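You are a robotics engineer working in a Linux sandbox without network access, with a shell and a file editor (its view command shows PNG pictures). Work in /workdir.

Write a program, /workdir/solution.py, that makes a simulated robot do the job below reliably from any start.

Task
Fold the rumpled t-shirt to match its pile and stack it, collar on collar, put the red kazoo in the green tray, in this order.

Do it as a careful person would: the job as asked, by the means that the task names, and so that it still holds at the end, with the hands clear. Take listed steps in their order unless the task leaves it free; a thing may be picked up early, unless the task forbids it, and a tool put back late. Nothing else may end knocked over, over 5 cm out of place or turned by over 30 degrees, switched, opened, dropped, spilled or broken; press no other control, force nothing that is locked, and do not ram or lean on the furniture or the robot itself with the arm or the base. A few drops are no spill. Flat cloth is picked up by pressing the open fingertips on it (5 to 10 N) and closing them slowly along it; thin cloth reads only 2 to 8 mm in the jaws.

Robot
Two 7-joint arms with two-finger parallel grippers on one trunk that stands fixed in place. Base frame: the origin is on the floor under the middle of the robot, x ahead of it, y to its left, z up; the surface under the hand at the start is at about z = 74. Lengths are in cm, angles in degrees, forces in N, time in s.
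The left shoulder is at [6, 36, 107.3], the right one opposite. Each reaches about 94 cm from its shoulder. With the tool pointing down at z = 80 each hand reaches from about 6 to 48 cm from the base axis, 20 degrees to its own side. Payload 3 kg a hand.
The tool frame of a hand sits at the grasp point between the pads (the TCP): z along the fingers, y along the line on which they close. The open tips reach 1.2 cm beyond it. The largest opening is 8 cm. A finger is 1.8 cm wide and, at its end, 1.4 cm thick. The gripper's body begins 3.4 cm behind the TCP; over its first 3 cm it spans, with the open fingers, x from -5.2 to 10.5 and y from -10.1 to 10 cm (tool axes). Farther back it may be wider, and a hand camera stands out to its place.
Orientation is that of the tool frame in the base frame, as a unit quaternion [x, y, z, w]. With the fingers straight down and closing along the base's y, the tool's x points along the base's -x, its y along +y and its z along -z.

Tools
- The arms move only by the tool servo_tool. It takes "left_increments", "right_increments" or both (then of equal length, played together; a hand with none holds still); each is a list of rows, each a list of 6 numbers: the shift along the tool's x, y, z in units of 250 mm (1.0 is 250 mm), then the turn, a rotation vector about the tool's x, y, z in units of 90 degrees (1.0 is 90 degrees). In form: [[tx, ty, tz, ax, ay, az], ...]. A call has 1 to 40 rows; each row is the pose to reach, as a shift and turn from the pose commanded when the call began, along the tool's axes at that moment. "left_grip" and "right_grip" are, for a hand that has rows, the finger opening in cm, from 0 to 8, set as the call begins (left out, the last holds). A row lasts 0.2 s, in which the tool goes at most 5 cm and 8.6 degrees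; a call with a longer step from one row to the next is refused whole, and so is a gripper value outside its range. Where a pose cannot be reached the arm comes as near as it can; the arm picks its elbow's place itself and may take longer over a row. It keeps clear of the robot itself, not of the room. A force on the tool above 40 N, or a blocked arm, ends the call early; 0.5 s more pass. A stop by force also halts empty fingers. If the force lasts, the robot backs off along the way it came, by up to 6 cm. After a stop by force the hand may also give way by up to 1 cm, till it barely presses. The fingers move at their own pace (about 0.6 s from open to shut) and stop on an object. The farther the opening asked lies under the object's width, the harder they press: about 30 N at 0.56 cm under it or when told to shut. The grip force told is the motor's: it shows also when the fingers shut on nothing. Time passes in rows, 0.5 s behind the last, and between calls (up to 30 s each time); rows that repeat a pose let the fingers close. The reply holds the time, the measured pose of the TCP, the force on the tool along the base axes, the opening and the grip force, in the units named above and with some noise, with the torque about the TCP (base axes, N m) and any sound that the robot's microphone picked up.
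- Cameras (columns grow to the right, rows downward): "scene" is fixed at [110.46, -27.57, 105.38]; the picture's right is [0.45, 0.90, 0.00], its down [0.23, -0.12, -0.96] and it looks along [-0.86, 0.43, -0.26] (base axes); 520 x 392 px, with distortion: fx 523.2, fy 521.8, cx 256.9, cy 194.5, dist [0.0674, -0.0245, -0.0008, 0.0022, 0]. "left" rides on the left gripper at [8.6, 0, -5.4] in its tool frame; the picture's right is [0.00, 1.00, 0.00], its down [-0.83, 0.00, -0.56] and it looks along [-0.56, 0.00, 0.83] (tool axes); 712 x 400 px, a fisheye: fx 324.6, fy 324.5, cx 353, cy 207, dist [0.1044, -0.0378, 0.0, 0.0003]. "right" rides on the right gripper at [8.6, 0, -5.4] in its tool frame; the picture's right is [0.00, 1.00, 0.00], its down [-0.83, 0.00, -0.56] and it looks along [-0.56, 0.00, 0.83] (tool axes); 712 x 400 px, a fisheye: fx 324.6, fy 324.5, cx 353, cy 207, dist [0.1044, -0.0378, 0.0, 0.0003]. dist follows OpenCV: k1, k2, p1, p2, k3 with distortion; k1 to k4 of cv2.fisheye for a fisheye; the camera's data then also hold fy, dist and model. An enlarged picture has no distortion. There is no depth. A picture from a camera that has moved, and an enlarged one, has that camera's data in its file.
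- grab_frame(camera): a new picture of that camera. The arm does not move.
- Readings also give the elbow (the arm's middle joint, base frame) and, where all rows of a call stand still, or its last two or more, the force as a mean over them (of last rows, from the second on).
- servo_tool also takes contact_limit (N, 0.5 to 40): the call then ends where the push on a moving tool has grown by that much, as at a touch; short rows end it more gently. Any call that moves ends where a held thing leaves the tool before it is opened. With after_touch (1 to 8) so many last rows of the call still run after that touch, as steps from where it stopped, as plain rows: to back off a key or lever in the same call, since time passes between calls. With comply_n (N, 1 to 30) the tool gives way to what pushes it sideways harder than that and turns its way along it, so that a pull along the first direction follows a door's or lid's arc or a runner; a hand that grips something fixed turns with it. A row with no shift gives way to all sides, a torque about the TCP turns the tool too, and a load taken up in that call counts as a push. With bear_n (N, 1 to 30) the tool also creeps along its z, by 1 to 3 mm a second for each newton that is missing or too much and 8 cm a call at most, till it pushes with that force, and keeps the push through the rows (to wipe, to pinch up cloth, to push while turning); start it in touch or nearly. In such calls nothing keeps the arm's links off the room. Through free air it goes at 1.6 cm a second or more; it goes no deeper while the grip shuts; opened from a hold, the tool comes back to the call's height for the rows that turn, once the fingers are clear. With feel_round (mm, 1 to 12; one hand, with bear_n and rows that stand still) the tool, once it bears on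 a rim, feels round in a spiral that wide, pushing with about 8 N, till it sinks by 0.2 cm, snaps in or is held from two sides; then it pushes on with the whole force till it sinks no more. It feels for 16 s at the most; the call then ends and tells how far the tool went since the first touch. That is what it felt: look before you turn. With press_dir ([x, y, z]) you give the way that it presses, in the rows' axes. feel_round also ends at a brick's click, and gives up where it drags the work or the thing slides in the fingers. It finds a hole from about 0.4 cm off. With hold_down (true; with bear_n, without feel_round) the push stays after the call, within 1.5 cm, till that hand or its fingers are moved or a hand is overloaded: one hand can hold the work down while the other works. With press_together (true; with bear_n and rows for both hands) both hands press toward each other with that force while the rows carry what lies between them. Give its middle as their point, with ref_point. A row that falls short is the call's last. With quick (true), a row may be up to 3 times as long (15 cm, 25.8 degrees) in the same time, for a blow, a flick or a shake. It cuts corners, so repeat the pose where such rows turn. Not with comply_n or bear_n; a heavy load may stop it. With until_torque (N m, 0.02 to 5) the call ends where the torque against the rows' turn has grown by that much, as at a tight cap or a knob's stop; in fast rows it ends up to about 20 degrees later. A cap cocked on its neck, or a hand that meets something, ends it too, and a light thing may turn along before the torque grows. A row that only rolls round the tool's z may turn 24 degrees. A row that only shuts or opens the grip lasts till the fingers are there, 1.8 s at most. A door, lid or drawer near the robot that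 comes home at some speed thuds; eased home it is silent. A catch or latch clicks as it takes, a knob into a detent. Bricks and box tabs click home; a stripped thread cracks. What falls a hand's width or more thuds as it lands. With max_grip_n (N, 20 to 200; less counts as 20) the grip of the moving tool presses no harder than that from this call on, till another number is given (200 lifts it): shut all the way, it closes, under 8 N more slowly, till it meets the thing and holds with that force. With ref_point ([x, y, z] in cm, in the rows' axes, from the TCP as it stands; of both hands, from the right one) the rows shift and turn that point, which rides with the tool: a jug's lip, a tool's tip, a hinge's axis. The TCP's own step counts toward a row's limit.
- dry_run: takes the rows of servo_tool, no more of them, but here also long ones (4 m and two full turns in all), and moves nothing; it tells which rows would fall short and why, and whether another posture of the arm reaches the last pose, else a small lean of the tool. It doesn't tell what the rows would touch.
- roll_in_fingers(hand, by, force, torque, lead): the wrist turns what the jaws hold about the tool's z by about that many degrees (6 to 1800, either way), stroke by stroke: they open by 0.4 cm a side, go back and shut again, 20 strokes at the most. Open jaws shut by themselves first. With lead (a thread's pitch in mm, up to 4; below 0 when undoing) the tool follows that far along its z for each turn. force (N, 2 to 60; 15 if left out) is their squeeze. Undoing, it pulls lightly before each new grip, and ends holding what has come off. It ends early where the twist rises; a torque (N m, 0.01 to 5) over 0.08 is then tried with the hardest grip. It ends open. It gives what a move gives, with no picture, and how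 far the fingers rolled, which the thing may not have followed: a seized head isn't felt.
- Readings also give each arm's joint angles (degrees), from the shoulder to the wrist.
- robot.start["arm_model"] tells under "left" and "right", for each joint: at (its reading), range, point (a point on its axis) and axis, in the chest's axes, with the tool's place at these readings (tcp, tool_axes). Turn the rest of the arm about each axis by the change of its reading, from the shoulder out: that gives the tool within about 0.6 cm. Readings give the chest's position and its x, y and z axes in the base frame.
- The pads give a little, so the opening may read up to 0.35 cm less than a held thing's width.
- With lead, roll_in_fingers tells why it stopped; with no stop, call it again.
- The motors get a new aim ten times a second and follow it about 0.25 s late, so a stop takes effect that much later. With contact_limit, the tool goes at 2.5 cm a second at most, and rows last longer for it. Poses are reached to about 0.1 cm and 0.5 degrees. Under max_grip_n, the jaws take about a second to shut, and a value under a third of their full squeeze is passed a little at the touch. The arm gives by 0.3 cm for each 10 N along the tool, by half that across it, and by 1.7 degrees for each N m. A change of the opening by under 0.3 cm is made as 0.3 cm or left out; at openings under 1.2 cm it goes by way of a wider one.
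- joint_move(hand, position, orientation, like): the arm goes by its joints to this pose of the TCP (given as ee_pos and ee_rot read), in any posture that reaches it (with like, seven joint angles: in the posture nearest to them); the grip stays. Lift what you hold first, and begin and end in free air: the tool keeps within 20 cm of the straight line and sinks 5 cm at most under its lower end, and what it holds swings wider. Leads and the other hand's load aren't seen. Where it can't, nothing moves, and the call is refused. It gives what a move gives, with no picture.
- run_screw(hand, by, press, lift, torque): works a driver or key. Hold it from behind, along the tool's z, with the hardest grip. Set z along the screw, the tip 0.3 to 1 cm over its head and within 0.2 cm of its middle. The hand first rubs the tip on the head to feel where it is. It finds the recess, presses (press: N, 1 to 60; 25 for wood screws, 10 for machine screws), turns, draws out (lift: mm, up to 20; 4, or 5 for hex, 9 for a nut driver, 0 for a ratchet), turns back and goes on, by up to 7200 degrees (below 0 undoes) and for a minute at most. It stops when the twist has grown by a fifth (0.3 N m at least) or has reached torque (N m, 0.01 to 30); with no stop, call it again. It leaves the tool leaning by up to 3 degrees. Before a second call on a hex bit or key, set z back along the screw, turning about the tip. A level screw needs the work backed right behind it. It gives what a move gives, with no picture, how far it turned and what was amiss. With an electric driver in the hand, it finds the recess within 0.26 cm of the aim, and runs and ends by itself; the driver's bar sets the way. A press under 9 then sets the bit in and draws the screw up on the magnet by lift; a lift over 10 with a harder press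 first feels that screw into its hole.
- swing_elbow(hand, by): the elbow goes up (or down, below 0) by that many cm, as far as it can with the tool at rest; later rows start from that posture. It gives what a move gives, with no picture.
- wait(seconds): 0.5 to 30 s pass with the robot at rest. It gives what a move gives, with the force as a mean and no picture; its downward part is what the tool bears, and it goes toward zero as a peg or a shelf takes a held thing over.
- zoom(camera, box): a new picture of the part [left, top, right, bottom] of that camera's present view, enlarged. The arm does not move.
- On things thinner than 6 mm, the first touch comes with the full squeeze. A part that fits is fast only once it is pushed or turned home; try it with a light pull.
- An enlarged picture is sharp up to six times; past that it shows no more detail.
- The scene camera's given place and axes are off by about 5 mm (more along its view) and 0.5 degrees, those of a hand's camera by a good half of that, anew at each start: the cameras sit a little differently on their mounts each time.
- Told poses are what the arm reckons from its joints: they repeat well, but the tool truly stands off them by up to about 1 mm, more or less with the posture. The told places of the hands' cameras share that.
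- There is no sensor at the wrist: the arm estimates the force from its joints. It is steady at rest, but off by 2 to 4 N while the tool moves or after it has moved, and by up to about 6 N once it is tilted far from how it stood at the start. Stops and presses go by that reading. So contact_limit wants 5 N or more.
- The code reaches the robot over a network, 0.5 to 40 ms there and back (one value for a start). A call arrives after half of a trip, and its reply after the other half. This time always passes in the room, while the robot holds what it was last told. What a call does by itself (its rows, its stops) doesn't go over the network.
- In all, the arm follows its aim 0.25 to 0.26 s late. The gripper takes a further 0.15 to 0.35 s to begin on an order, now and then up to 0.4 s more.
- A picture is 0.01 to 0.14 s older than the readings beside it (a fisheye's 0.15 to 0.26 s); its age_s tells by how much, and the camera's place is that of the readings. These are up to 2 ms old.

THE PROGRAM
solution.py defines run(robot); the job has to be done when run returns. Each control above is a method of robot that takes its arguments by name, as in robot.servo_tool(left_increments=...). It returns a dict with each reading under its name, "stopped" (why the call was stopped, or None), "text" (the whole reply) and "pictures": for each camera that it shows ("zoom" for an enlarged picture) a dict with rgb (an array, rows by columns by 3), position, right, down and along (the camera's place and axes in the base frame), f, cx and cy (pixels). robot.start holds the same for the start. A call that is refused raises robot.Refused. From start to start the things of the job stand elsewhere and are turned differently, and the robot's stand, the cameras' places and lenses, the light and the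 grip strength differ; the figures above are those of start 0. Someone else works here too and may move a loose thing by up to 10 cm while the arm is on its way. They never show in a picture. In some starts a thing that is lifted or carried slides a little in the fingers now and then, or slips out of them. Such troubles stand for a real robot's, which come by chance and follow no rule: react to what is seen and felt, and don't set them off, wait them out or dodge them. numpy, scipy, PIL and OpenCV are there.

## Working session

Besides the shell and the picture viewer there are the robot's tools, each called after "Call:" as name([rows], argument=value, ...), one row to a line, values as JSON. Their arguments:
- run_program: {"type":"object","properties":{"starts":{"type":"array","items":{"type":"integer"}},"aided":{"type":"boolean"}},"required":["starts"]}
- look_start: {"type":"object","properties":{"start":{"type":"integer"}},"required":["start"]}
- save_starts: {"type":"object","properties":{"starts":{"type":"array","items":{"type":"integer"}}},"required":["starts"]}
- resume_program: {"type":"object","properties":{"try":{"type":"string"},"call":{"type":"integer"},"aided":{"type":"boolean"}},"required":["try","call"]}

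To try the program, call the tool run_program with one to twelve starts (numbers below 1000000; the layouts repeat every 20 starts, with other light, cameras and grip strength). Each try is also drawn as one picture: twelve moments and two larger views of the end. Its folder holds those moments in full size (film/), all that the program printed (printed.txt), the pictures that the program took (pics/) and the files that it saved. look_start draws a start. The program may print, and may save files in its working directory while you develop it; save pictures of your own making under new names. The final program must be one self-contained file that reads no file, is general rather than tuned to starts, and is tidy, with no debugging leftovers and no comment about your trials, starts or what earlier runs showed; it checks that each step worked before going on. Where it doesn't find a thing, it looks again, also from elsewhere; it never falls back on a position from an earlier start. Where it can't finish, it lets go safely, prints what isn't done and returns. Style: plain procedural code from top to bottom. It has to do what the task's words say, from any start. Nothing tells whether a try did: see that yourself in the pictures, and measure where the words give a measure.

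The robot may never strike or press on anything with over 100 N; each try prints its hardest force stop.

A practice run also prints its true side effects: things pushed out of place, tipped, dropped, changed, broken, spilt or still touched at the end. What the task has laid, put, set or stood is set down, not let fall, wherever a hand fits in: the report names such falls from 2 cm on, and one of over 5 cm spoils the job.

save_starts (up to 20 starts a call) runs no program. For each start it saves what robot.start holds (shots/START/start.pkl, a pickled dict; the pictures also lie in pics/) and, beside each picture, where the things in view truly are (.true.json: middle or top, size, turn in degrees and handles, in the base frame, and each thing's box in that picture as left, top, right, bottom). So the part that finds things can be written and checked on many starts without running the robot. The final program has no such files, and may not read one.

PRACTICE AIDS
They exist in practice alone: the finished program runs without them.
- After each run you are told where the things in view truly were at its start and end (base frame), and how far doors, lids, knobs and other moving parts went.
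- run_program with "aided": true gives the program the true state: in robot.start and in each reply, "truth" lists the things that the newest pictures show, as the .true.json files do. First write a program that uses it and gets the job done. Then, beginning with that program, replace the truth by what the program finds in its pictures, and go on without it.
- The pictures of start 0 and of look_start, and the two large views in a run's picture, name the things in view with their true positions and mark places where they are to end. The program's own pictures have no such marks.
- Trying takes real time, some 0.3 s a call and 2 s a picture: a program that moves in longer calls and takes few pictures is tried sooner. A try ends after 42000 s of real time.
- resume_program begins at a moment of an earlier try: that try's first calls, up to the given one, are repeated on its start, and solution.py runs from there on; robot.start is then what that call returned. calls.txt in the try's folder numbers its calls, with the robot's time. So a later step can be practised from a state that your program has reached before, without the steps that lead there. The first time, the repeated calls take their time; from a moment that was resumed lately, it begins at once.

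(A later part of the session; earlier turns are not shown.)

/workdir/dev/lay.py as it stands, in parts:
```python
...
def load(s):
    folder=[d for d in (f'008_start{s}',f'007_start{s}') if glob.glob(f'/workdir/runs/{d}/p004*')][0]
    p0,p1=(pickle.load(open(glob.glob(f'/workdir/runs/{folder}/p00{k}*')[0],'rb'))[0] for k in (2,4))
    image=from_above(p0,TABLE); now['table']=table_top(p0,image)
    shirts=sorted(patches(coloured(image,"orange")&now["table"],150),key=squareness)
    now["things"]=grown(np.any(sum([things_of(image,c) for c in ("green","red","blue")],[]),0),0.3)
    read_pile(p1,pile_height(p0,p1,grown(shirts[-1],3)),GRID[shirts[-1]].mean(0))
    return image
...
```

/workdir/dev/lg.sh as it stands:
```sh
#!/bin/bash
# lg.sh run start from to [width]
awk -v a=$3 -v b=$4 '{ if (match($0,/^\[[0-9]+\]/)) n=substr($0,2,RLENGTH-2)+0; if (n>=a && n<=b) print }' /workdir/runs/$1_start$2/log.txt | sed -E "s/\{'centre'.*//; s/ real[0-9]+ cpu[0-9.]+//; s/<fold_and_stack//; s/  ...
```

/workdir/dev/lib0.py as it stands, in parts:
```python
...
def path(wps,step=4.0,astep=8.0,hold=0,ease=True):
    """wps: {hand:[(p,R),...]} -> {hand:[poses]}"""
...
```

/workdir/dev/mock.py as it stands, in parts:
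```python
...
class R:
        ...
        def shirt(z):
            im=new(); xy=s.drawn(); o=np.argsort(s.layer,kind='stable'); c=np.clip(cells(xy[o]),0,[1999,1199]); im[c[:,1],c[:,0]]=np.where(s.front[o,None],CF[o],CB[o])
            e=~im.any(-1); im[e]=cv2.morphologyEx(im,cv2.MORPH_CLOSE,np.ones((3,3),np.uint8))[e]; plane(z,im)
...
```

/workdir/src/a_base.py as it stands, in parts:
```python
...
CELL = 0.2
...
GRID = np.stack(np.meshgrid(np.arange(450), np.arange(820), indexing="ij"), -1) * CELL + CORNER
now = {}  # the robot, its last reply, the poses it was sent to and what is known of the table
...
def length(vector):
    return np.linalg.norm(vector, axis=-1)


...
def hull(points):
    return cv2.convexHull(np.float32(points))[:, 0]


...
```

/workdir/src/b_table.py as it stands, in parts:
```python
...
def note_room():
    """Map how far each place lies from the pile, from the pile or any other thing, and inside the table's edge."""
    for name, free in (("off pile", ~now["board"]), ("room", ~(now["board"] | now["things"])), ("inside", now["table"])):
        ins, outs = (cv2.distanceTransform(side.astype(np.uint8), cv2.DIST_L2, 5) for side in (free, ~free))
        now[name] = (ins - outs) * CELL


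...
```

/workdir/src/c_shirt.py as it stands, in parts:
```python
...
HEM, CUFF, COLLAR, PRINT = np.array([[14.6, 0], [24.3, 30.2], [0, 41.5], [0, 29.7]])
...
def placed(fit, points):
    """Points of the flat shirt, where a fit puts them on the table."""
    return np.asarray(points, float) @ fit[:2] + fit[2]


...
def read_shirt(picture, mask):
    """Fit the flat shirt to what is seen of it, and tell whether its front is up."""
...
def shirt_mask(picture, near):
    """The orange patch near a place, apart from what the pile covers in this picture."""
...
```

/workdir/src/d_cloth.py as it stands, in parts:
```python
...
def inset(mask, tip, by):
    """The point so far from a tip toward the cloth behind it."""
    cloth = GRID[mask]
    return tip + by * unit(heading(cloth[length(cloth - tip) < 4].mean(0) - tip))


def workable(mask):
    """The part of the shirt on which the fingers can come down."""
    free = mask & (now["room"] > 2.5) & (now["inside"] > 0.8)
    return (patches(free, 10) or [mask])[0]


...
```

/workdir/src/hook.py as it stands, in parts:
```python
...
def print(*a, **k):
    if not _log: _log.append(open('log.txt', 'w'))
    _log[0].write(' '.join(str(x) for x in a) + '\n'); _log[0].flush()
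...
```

View /workdir/dev/t.png

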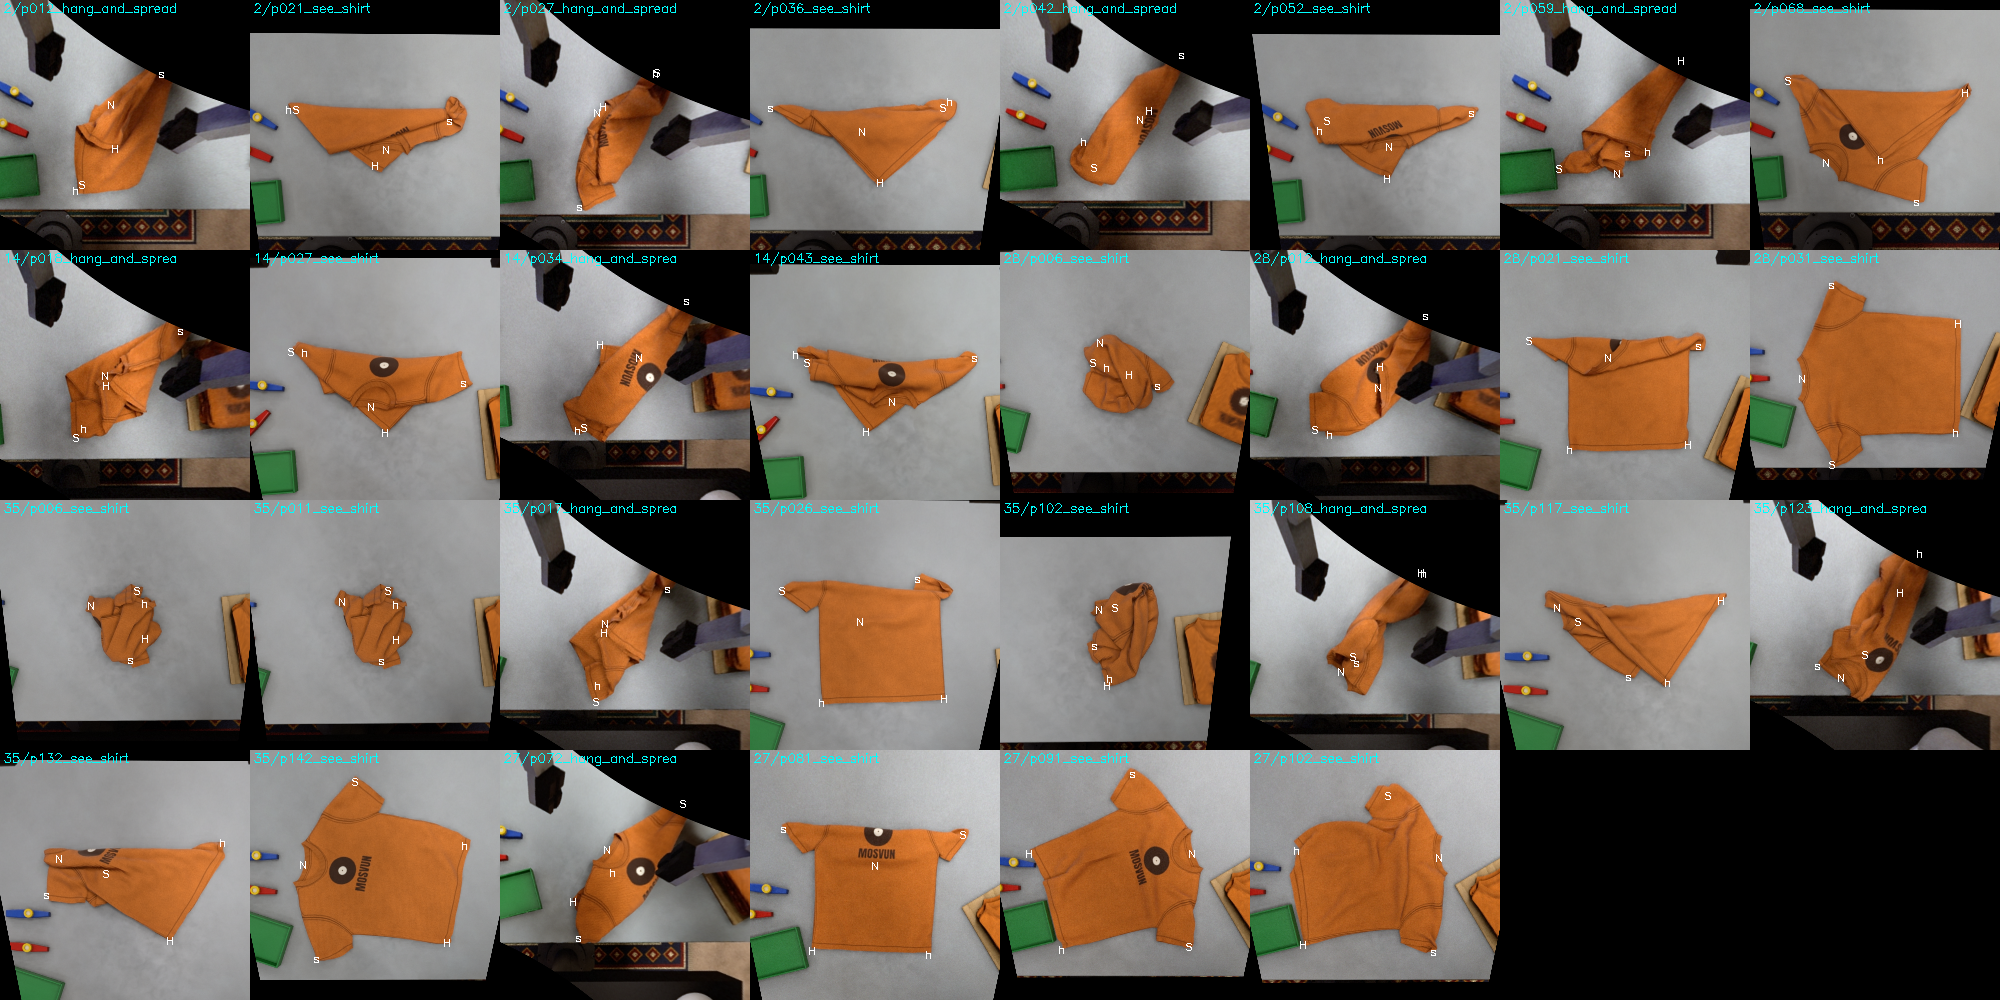

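```bash
cd /workdir && cat > dev/tips.py <<'E'
import re,glob,pickle,sys,os,numpy as np
for f in 'a_base b_table c_shirt d_cloth'.split(): exec(open(f'/workdir/src/{f}.py').read())
note=lambda *a:None
S=pickle.load(open('/workdir/dev/states.pkl','rb'))
if not os.path.exists('/workdir/dev/tips.pkl'):
  D=[]
  for run in ('015','017'):
    for d in sorted(glob.glob(f'/workdir/runs/{run}_start*'),key=lambda d:int(d.split('start')[1])):
        s=int(d.split('start')[1]); now.update(S[s%20]); note_room(); ends=[]; L=open(d+'/log.txt').readlines(); first=True
        for k,l in enumerate(L):
            if re.match(r'\[\d+\] t\S+ n\d+ \S+ \S+ lay_out<hang',l): ends=[np.array(h,float) for h in re.findall(r' [lr]\[([-\d.]+),([-\d.]+),',l)]
            elif 'lay_out<spread' in l or 'AGAIN' in l: ends=[]
            m=re.match(r'\[(\d+)\] PIC see_shirt<spread',l)
            if m and not any('PIC' in x for x in L[k+1:k+3]):
                pic,TT,H=pickle.load(open(glob.glob(f'{d}/p{int(m[1]):03d}_*.pkl')[0],'rb')); T=[t for t in TT if t['name']=='orange t-shirt'][0]
                mask=shirt_mask(pic,np.array(T['centre'][:2])); sh=read_shirt(pic,mask)
                if sh['overlap']<0.905:
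                    sh['mask']=np.packbits(mask); D.append((run,s,int(m[1]),sh,np.array(T['own_corners']+[T['neck']])[:,:2],ends,any('hang' in x for x in L[k+1:k+5])))
  pickle.dump(D,open('/workdir/dev/tips.pkl','wb'))
D=pickle.load(open('/workdir/dev/tips.pkl','rb'))
def pick(shirt,spent,bonus):
    mask = workable(shirt["mask"]); cloth = GRID[mask]; tips = hull(cloth)
    lines, body = cKDTree(shirt["features"][1][0]), cKDTree(cloth)
    sharp = 1 - body.query_ball_point(tips, 4, return_length=True) * CELL ** 2 / 25
    score = 2 * sharp + length(tips - cloth.mean(0)) / 20 - 0.25 * np.minimum(lines.query(tips)[0], 4)
    for side in (1, -1):
        for c,w,r in bonus: score += w * np.exp(-length(tips - placed(shirt["fit"], c * [side, 1])) ** 2 / r)
    for place in spent: score -= 2 * np.exp(-length(tips - place) ** 2 / 50)
    return inset(mask,tips[score.argmax()],1.9)
for run,s,n,sh,P,ends,hung in D:
    if not hung and sh['overlap']<0.8: continue
    now.update(S[s%20]); note_room(); sh['mask']=np.unpackbits(sh['mask'])[:450*820].reshape(450,820)>0
    lab=lambda p:'%s%.0f'%('HhSsN'[length(P-p).argmin()],length(P-p).min())
    w=np.clip((sh['score']-35)/25,0,2)
    print(run,s,n,'ov %.2f sc %.0f'%(sh['overlap'],sh['score']),'ends',[lab(e) for e in ends],'old',lab(pick(sh,ends[1:],[(HEM,.7,10)])),'new',lab(pick(sh,ends,[(CUFF,w,60)])),lab(pick(sh,ends,[])))
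E
time python3 dev/tips.py
```

```text
015 0 6 ov 0.21 sc 28 ends [] old N1 new N1 N1
015 0 11 ov 0.22 sc 30 ends [] old N1 new N1 N1
015 1 6 ov 0.26 sc 32 ends [] old N3 new N3 N3
015 1 22 ov 0.35 sc 49 ends ['h9', 'N2'] old h8 new s1 s1
015 1 37 ov 0.42 sc 59 ends ['N3', 'H7'] old h13 new h13 h13
015 1 52 ov 0.60 sc 65 ends ['N3', 'h12'] old N4 new S2 S2
015 1 77 ov 0.86 sc 118 ends [] old h2 new S2 h2
015 2 6 ov 0.26 sc 30 ends [] old s3 new S3 S3
015 2 21 ov 0.32 sc 46 ends ['S1', 's3'] old S1 new H1 H1
015 2 36 ov 0.32 sc 57 ends ['s2', 'S1'] old s2 new H2 H2
015 2 52 ov 0.36 sc 48 ends ['S3', 's2'] old H2 new H2 H2
015 2 79 ov 0.48 sc 74 ends [] old H1 new S2 H1
015 3 6 ov 0.19 sc 27 ends [] old N1 new N1 N1
015 3 21 ov 0.54 sc 64 ends ['H1', 'N2'] old H2 new h2 h2
015 3 90 ov 0.48 sc 56 ends [] old h2 new h2 h2
015 6 6 ov 0.23 sc 30 ends [] old N1 new N1 N1
015 6 30 ov 0.82 sc 129 ends [] old H2 new s2 H2
015 7 6 ov 0.22 sc 29 ends [] old N1 new N1 N1
015 7 69 ov 0.28 sc 40 ends [] old h4 new h4 h4
015 7 85 ov 0.28 sc 39 ends ['H20', 'H32'] old H2 new H2 H2
015 9 6 ov 0.29 sc 32 ends [] old s3 new S4 S4
015 13 6 ov 0.26 sc 33 ends [] old N4 new N4 N4
015 14 6 ov 0.22 sc 28 ends [] old N2 new N2 N2
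015 14 11 ov 0.22 sc 30 ends [] old N1 new N1 N1
015 14 27 ov 0.34 sc 63 ends ['h2', 's8'] old S2 new s0 H3
015 14 43 ov 0.34 sc 49 ends ['S1', 's1'] old h2 new H2 H2
015 14 97 ov 0.51 sc 56 ends [] old h3 new h3 h3
015 16 6 ov 0.21 sc 28 ends [] old N1 new N1 N1
015 18 6 ov 0.26 sc 32 ends [] old S4 new S4 S4
015 18 21 ov 0.70 sc 82 ends ['h6', 'N5'] old h8 new s2 s2
015 18 36 ov 0.82 sc 107 ends ['s2', 'h1'] old s2 new S2 S2
015 19 6 ov 0.27 sc 33 ends [] old N3 new N3 N3
015 19 21 ov 0.46 sc 54 ends ['h2', 'N2'] old H7 new s1 H7
017 23 6 ov 0.19 sc 27 ends [] old N2 new N2 N2
017 23 21 ov 0.54 sc 68 ends ['H2', 'N2'] old H2 new h1 h1
017 24 6 ov 0.26 sc 32 ends [] old S4 new S4 S4
017 24 90 ov 0.21 sc 32 ends [] old H4 new H4 H4
017 25 6 ov 0.25 sc 33 ends [] old S4 new S4 S4
017 25 21 ov 0.52 sc 64 ends ['H3', 'N3'] old H4 new s2 s2
017 25 47 ov 0.88 sc 106 ends [] old h5 new s2 h5
017 25 57 ov 0.89 sc 110 ends [] old h5 new s2 h5
017 25 68 ov 0.89 sc 114 ends [] old h4 new s1 s1
017 25 77 ov 0.89 sc 111 ends [] old h4 new s1 s1
017 27 6 ov 0.22 sc 29 ends [] old N1 new N1 N1
017 27 66 ov 0.35 sc 46 ends [] old S1 new S1 S1
017 28 6 ov 0.25 sc 32 ends [] old s3 new s3 s3
017 30 6 ov 0.24 sc 31 ends [] old N3 new N3 N3
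017 30 73 ov 0.26 sc 35 ends [] old H2 new H2 H2
017 30 90 ov 0.59 sc 68 ends ['h1', 'N7'] old h2 new s2 s2
017 30 129 ov 0.87 sc 111 ends [] old H3 new S1 S1
017 31 6 ov 0.22 sc 29 ends [] old N1 new N1 N1
017 32 6 ov 0.22 sc 29 ends [] old N1 new N1 N1
017 32 21 ov 0.42 sc 50 ends ['H3', 'N5'] old H1 new s1 S2
017 32 36 ov 0.36 sc 54 ends ['N5', 'H11'] old N6 new s10 s10
017 32 53 ov 0.61 sc 68 ends ['N2', 'h9'] old H11 new s2 H11
017 32 78 ov 0.86 sc 106 ends [] old h7 new s1 h7
017 32 88 ov 0.84 sc 100 ends [] old h6 new s2 h6
017 32 103 ov 0.54 sc 50 ends ['N1', 'h2'] old N2 new H8 H8
017 32 127 ov 0.89 sc 113 ends [] old h5 new s1 H5
017 34 7 ov 0.22 sc 30 ends [] old N2 new N2 N2
017 34 68 ov 0.27 sc 42 ends [] old H6 new H6 H6
017 35 6 ov 0.22 sc 29 ends [] old N1 new N1 N1
017 35 11 ov 0.22 sc 30 ends [] old N1 new N1 N1
017 35 89 ov 0.27 sc 35 ends [] old S6 new S6 S6
017 35 102 ov 0.27 sc 33 ends [] old h0 new h0 h0
017 35 117 ov 0.37 sc 56 ends ['N3', 'H2'] old h2 new h2 h2
017 37 6 ov 0.22 sc 29 ends [] old N1 new N1 N1
017 39 6 ov 0.27 sc 33 ends [] old s3 new s3 s3
017 39 43 ov 0.86 sc 111 ends [] old h2 new S1 h2
real	1m36.141s
user	1m31.166s
sys	0m8.112s
```

```bash
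cd /workdir && python3 - <<'E'
import pickle,cv2,numpy as np,glob
ims=[]
for n in (171,179,181,213):
    pic,T,H=pickle.load(open(glob.glob(f'runs/017_start24/p{n}_*')[0],'rb')); ims.append(pic['rgb'][...,::-1])
    print([t for t in T if 'red' in t['name'] or 'tray' in t['name']])
cv2.imwrite('dev/t.png',np.vstack([np.hstack(ims[:2]),np.hstack(ims[2:])]))
E
dev/lg.sh 017 24 183 218 200 | grep -E 'pick_kazoo' | grep -v PIC | cut -c1-140; for s in 28 37 31; do dev/lg.sh 017 $s 70 200 170 | grep -E 'kazoo' | grep -v -E 'PIC|look'; done
```

```text
[{'name': 'red kazoo', 'centre': [51.2, 34.9, 75.3], 'size': [11.2, 2.3, 2.7], 'yaw': 111.0, 'tilt': 0, 'foot_top_z': [74.0, 76.7]}, {'name': 'green tray', 'top': [35.1, 20.1, 74.5], 'size': [15.0, 10.0], 'yaw': -92.0}, {'name': 'green tray', 'centre': [35.1, 20.1, 75.2], 'size': [16.0, 11.0, 2.5], 'yaw': -92.0, 'tilt': 0, 'foot_top_z': [74.0, 76.5]}]
[{'name': 'red kazoo', 'centre': [39.9, 25.0, 77.8], 'size': [11.2, 2.3, 2.7], 'yaw': 96.0, 'tilt': 0, 'foot_top_z': [76.5, 79.2]}, {'name': 'green tray', 'top': [35.1, 20.1, 74.5], 'size': [15.0, 10.0], 'yaw': -92.0}, {'name': 'green tray', 'centre': [35.1, 20.1, 75.2], 'size': [16.0, 11.0, 2.5], 'yaw': -92.0, 'tilt': 0, 'foot_top_z': [74.0, 76.5]}]
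[{'name': 'red kazoo', 'centre': [39.9, 25.0, 77.8], 'size': [11.2, 2.3, 2.7], 'yaw': 96.0, 'tilt': 0, 'foot_top_z': [76.5, 79.2]}, {'name': 'green tray', 'top': [35.1, 20.1, 74.5], 'size': [15.0, 10.0], 'yaw': -92.0}, {'name': 'green tray', 'centre': [35.1, 20.1, 75.2], 'size': [16.0, 11.0, 2.5], 'yaw': -92.0, 'tilt': 0, 'foot_top_z': [74.0, 76.5]}]
[{'name': 'red kazoo', 'centre': [39.3, 25.2, 77.8], 'size': [11.2, 2.3, 2.7], 'yaw': 98.0, 'tilt': 0, 'foot_top_z': [76.5, 79.2]}, {'name': 'green tray', 'top': [34.4, 19.8, 74.5], 'size': [15.0, 10.0], 'yaw': -87.0}, {'name': 'green tray', 'centre': [34.4, 19.8, 75.2], 'size': [16.0, 11.0, 2.5], 'yaw': -87.0, 'tilt': 0, 'foot_top_z': [74.0, 76.5]}]
[183] t399.1 n9 pick_kazoo<put_kazoo_in_tray l[40.0,23.9,75.8] F[0.1,1.5,0.9] g4.0/0.0 E[22,28,134] ['stops so far: 1, the hardest at 40 N',
[184] t400.4 n2 pick_kazoo<put_kazoo_in_tray l[40.0,24.0,75.8] F[-0.8,0.1,2.9] g0.67/21.2 E[22,28,134] ['stops so far: 1, the hardest at 40 
[188] t407.2 n8 pick_kazoo<put_kazoo_in_tray l[39.8,24.9,89.0] F[0.9,1.4,1.4] g3.96/0.0 E[8,38,140] ['stops so far: 1, the hardest at 40 N']
[190] t408.6 n3 pick_kazoo<put_kazoo_in_tray l[39.8,24.0,80.1] F[0.5,1.2,1.6] g3.96/0.1 E[17,29,137] ['stops so far: 1, the hardest at 40 N'
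[191] t411.1 n9 pick_kazoo<put_kazoo_in_tray l[39.9,23.9,75.8] F[0.6,-1.0,2.3] g3.96/0.1 E[22,27,134] ['stops so far: 2, the hardest at 40 N
[192] t412.3 n2 pick_kazoo<put_kazoo_in_tray l[39.9,23.9,75.9] F[0.0,-1.7,5.8] g0.59/21.2 E[22,27,135] ['stops so far: 3, the hardest at 40 
[196] t419.5 n8 pick_kazoo<put_kazoo_in_tray l[39.7,25.0,88.9] F[-0.2,0.7,1.0] g4.0/0.1 E[9,39,140] ['stops so far: 3, the hardest at 40 N']
[198] t420.9 n3 pick_kazoo<put_kazoo_in_tray l[39.6,24.0,80.0] F[1.2,0.7,2.3] g4.0/0.2 E[17,29,137] ['stops so far: 3, the hardest at 40 N']
[199] t423.4 n9 pick_kazoo<put_kazoo_in_tray l[39.6,23.9,75.8] F[0.7,-0.1,2.3] g4.0/0.3 E[22,27,134] ['stops so far: 4, the hardest at 40 N'
[200] t424.9 n2 pick_kazoo<put_kazoo_in_tray l[39.6,23.9,75.8] F[1.4,-0.6,2.4] g0.67/20.9 E[22,27,134] ['stops so far: 4, the hardest at 40 
[204] t432.2 n8 pick_kazoo<put_kazoo_in_tray l[39.6,24.9,89.0] F[1.7,-0.5,2.5] g3.96/0.0 E[9,39,140] ['stops so far: 4, the hardest at 40 N'
[206] t433.6 n3 pick_kazoo<put_kazoo_in_tray l[39.4,24.0,80.1] F[0.3,0.8,2.5] g3.96/0.1 E[17,29,137] ['stops so far: 4, the hardest at 40 N'
[207] t436.3 n9 pick_kazoo<put_kazoo_in_tray l[39.5,24.0,75.8] F[-0.3,0.9,0.7] g3.96/0.2 E[22,27,134] ['stops so far: 4, the hardest at 40 N
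[208] t437.6 n2 pick_kazoo<put_kazoo_in_tray l[39.5,24.0,75.8] F[-0.7,0.6,1.1] g0.67/20.2 E[22,27,134] ['stops so far: 4, the hardest at 40 
[212] t444.3 n8 pick_kazoo<put_kazoo_in_tray l[39.2,24.9,89.0] F[0.1,0.0,1.5] g3.96/0.1 E[8,40,140] ['stops so far: 4, the hardest at 40 N']
[214] t445.8 n3 pick_kazoo<put_kazoo_in_tray l[39.2,24.0,80.1] F[-0.3,-0.5,2.1] g3.96/0.0 E[16,29,137] ['stops so far: 4, the hardest at 40 
[215] t448.3 n9 pick_kazoo<put_kazoo_in_tray l[39.2,24.0,75.8] F[-0.4,0.5,0.5] g3.96/0.0 E[21,26,134] ['stops so far: 5, the hardest at 40 N
[216] t449.8 n2 pick_kazoo<put_kazoo_in_tray l[39.2,24.0,75.8] F[-0.2,-0.1,3.3] g0.63/21.2 E[21,26,134] ['stops so far: 5, the hardest at 40
[77] t185.7 n6 put_kazoo_in_tray r[40.0,-38.0,108.0] F[-0.2,-1.3,-1.6] g7.98/0.0 E[-7,-44,136]  
[80] t190.4 n8 pick_kazoo<put_kazoo_in_tray l[50.4,24.3,89.0] e[-0.1,0.2,0.0] F[0.7,-2.4,-1.1] g4.0/0.0 E[16,34,138]  
  kazoo (array([50.69999695, 24.69999695]), 10.999998092651367, 2.200000286102295, 90.0) [0.  0.5]
[82] t191.8 n3 pick_kazoo<put_kazoo_in_tray l[51.1,24.8,80.2] e[-0.1,0.2,0.1] F[0.8,-1.1,-1.6] g4.0/0.0 E[24,35,135]  
[83] t194.1 n9 pick_kazoo<put_kazoo_in_tray l[51.1,24.9,76.8] e[-0.1,0.2,1.2] F[0.7,-3.2,0.3] g4.0/0.0 E[27,35,133] ["stopped in row 9 (left hand): the force on the tool 
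[84] t196.6 n2 pick_kazoo<put_kazoo_in_tray l[51.1,25.0,76.8] F[0.8,-3.7,-1.6] g0.0/26.2 E[27,35,133]  
[85] t198.6 n4 put_kazoo_in_tray l[51.1,24.8,84.8] F[1.0,-1.1,-0.5] g4.0/0.2 E[20,35,137]  
[88] t204.7 n8 pick_kazoo<put_kazoo_in_tray l[55.1,29.0,89.0] F[0.1,-1.4,0.2] g4.0/0.0 E[19,36,137]  
  kazoo (array([55.30000305, 29.5       ]), 11.0, 2.200000762939453, 90.0) [-3.  -0.5]
[90] t206.3 n4 pick_kazoo<put_kazoo_in_tray l[54.8,32.4,80.1] F[0.0,-2.3,0.0] g4.0/0.0 E[25,38,134]  
[91] t208.7 n9 pick_kazoo<put_kazoo_in_tray l[54.8,32.5,75.6] F[1.7,-1.7,-0.9] g4.0/0.0 E[28,38,131]  
[92] t210.8 n2 pick_kazoo<put_kazoo_in_tray l[54.8,32.5,75.6] F[1.8,-1.8,-0.9] g2.17/21.6 E[28,38,131]  
[93] t211.9 n3 pick_kazoo<put_kazoo_in_tray l[54.8,32.5,79.8] F[0.2,-2.8,-1.8] g2.17/21.7 E[25,38,134]  
[94] t213.9 n7 set_kazoo_down<put_kazoo_in_tray l[40.4,23.4,80.0] F[0.3,0.3,-0.7] g2.17/22.0 E[19,34,137]  
[95] t216.4 n10 set_kazoo_down<put_kazoo_in_tray l[40.4,23.4,76.1] F[1.1,-1.8,-0.7] g2.17/21.8 E[24,33,135]  
[96] t218.1 n4 put_kazoo_in_tray l[40.4,23.4,84.1] F[0.7,0.5,-2.1] g3.98/0.1 E[14,33,139]  
[76] t173.8 n6 put_kazoo_in_tray r[40.0,-38.1,108.0] F[0.1,-1.2,-1.2] g8.01/0.0 E[-7,-44,136]  
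[80] t181.6 n8 pick_kazoo<put_kazoo_in_tray l[49.3,25.4,89.0] F[-0.9,-0.1,-1.3] g4.0/0.1 E[15,34,139]  
  kazoo (array([49.67458725, 25.22049141]), 11.353181838989258, 2.2815017700195312, 84.80554962158203) [0. 0.]
[82] t183.2 n3 pick_kazoo<put_kazoo_in_tray l[49.8,25.3,80.1] F[1.5,0.5,-0.3] g4.0/0.1 E[22,31,135]  
[83] t185.5 n9 pick_kazoo<put_kazoo_in_tray l[49.8,25.3,76.8] e[0.1,0.0,1.2] F[0.5,1.2,2.6] g4.0/0.1 E[25,30,133] ["stopped in row 9 (left hand): the force on the tool ch
[84] t187.9 n2 pick_kazoo<put_kazoo_in_tray l[49.7,25.3,76.8] e[-0.2,0.0,0.0] F[2.5,1.4,-1.3] g0.0/26.2 E[25,30,133]  
[85] t189.6 n4 put_kazoo_in_tray l[49.7,25.3,84.8] F[1.5,0.3,-1.1] g4.0/0.1 E[18,32,137]  
[88] t195.7 n8 pick_kazoo<put_kazoo_in_tray l[52.9,31.8,88.9] F[0.2,0.8,-0.5] g4.0/0.1 E[17,35,138]  
  kazoo (array([53.5       , 31.60000038]), 11.200000762939453, 2.1999969482421875, 90.0) [0. 0.]
[90] t197.1 n3 pick_kazoo<put_kazoo_in_tray l[53.5,31.6,80.0] F[0.4,-0.2,-0.2] g4.0/0.2 E[24,33,134]  
[91] t199.4 n9 pick_kazoo<put_kazoo_in_tray l[53.5,31.6,75.6] F[0.1,-0.6,0.8] g4.0/0.1 E[27,32,132]  
[92] t201.4 n2 pick_kazoo<put_kazoo_in_tray l[53.5,31.6,75.6] F[0.1,-0.6,0.7] g2.18/25.5 E[27,32,132]  
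[93] t202.5 n3 pick_kazoo<put_kazoo_in_tray l[53.5,31.6,79.8] F[1.0,-1.6,-1.9] g2.18/25.7 E[24,33,134]  
[94] t204.9 n9 set_kazoo_down<put_kazoo_in_tray l[36.4,20.4,79.9] F[1.0,0.8,-1.2] g2.18/25.7 E[17,31,138]  
[95] t207.4 n10 set_kazoo_down<put_kazoo_in_tray l[36.5,20.4,76.1] F[0.8,-0.1,0.1] g2.16/26.1 E[21,28,135]  
[96] t209.2 n4 put_kazoo_in_tray l[36.5,20.4,84.1] F[1.2,0.5,-0.5] g3.98/0.1 E[12,33,139]  
[76] t163.9 n6 put_kazoo_in_tray r[40.0,-38.1,108.0] F[-0.3,-1.4,0.4] g7.97/0.2 E[-7,-38,137]  
[80] t171.9 n9 pick_kazoo<put_kazoo_in_tray l[50.0,21.3,89.0] F[0.4,1.8,0.8] g4.0/0.1 E[16,33,138]  
  kazoo (array([49.87846756, 21.10424995]), 11.19846248626709, 2.3312389850616455, 64.79884338378906) [-0.5  0.5]
[82] t173.2 n3 pick_kazoo<put_kazoo_in_tray l[50.5,21.5,80.1] e[-0.1,0.2,0.0] F[1.3,1.0,0.3] g4.0/0.1 E[23,30,135]  
[83] t175.6 n9 pick_kazoo<put_kazoo_in_tray l[50.5,21.6,75.6] e[-0.1,0.2,0.0] F[0.3,0.6,2.0] g4.0/0.0 E[26,29,132]  
[84] t176.9 n2 pick_kazoo<put_kazoo_in_tray l[50.5,21.6,75.6] e[-0.1,0.2,0.0] F[0.4,0.7,2.0] g2.17/26.9 E[26,29,132]  
[85] t178.0 n3 pick_kazoo<put_kazoo_in_tray l[50.5,21.5,79.8] F[0.2,2.1,-0.9] g2.17/27.2 E[23,30,134]  
[86] t179.8 n6 set_kazoo_down<put_kazoo_in_tray l[39.3,23.2,80.0] e[-0.1,0.2,0.1] F[1.6,0.2,0.3] g2.17/26.8 E[18,30,137]  
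[87] t182.6 n10 set_kazoo_down<put_kazoo_in_tray l[39.3,23.2,76.1] e[-0.1,0.2,0.1] F[0.9,0.3,2.9] g2.17/27.2 E[22,29,135] ["stopped in row 10 (left hand): the force on th
[88] t184.3 n4 put_kazoo_in_tray l[39.3,23.2,84.1] F[0.5,-0.3,-1.8] g3.97/0.1 E[13,33,139]  
```

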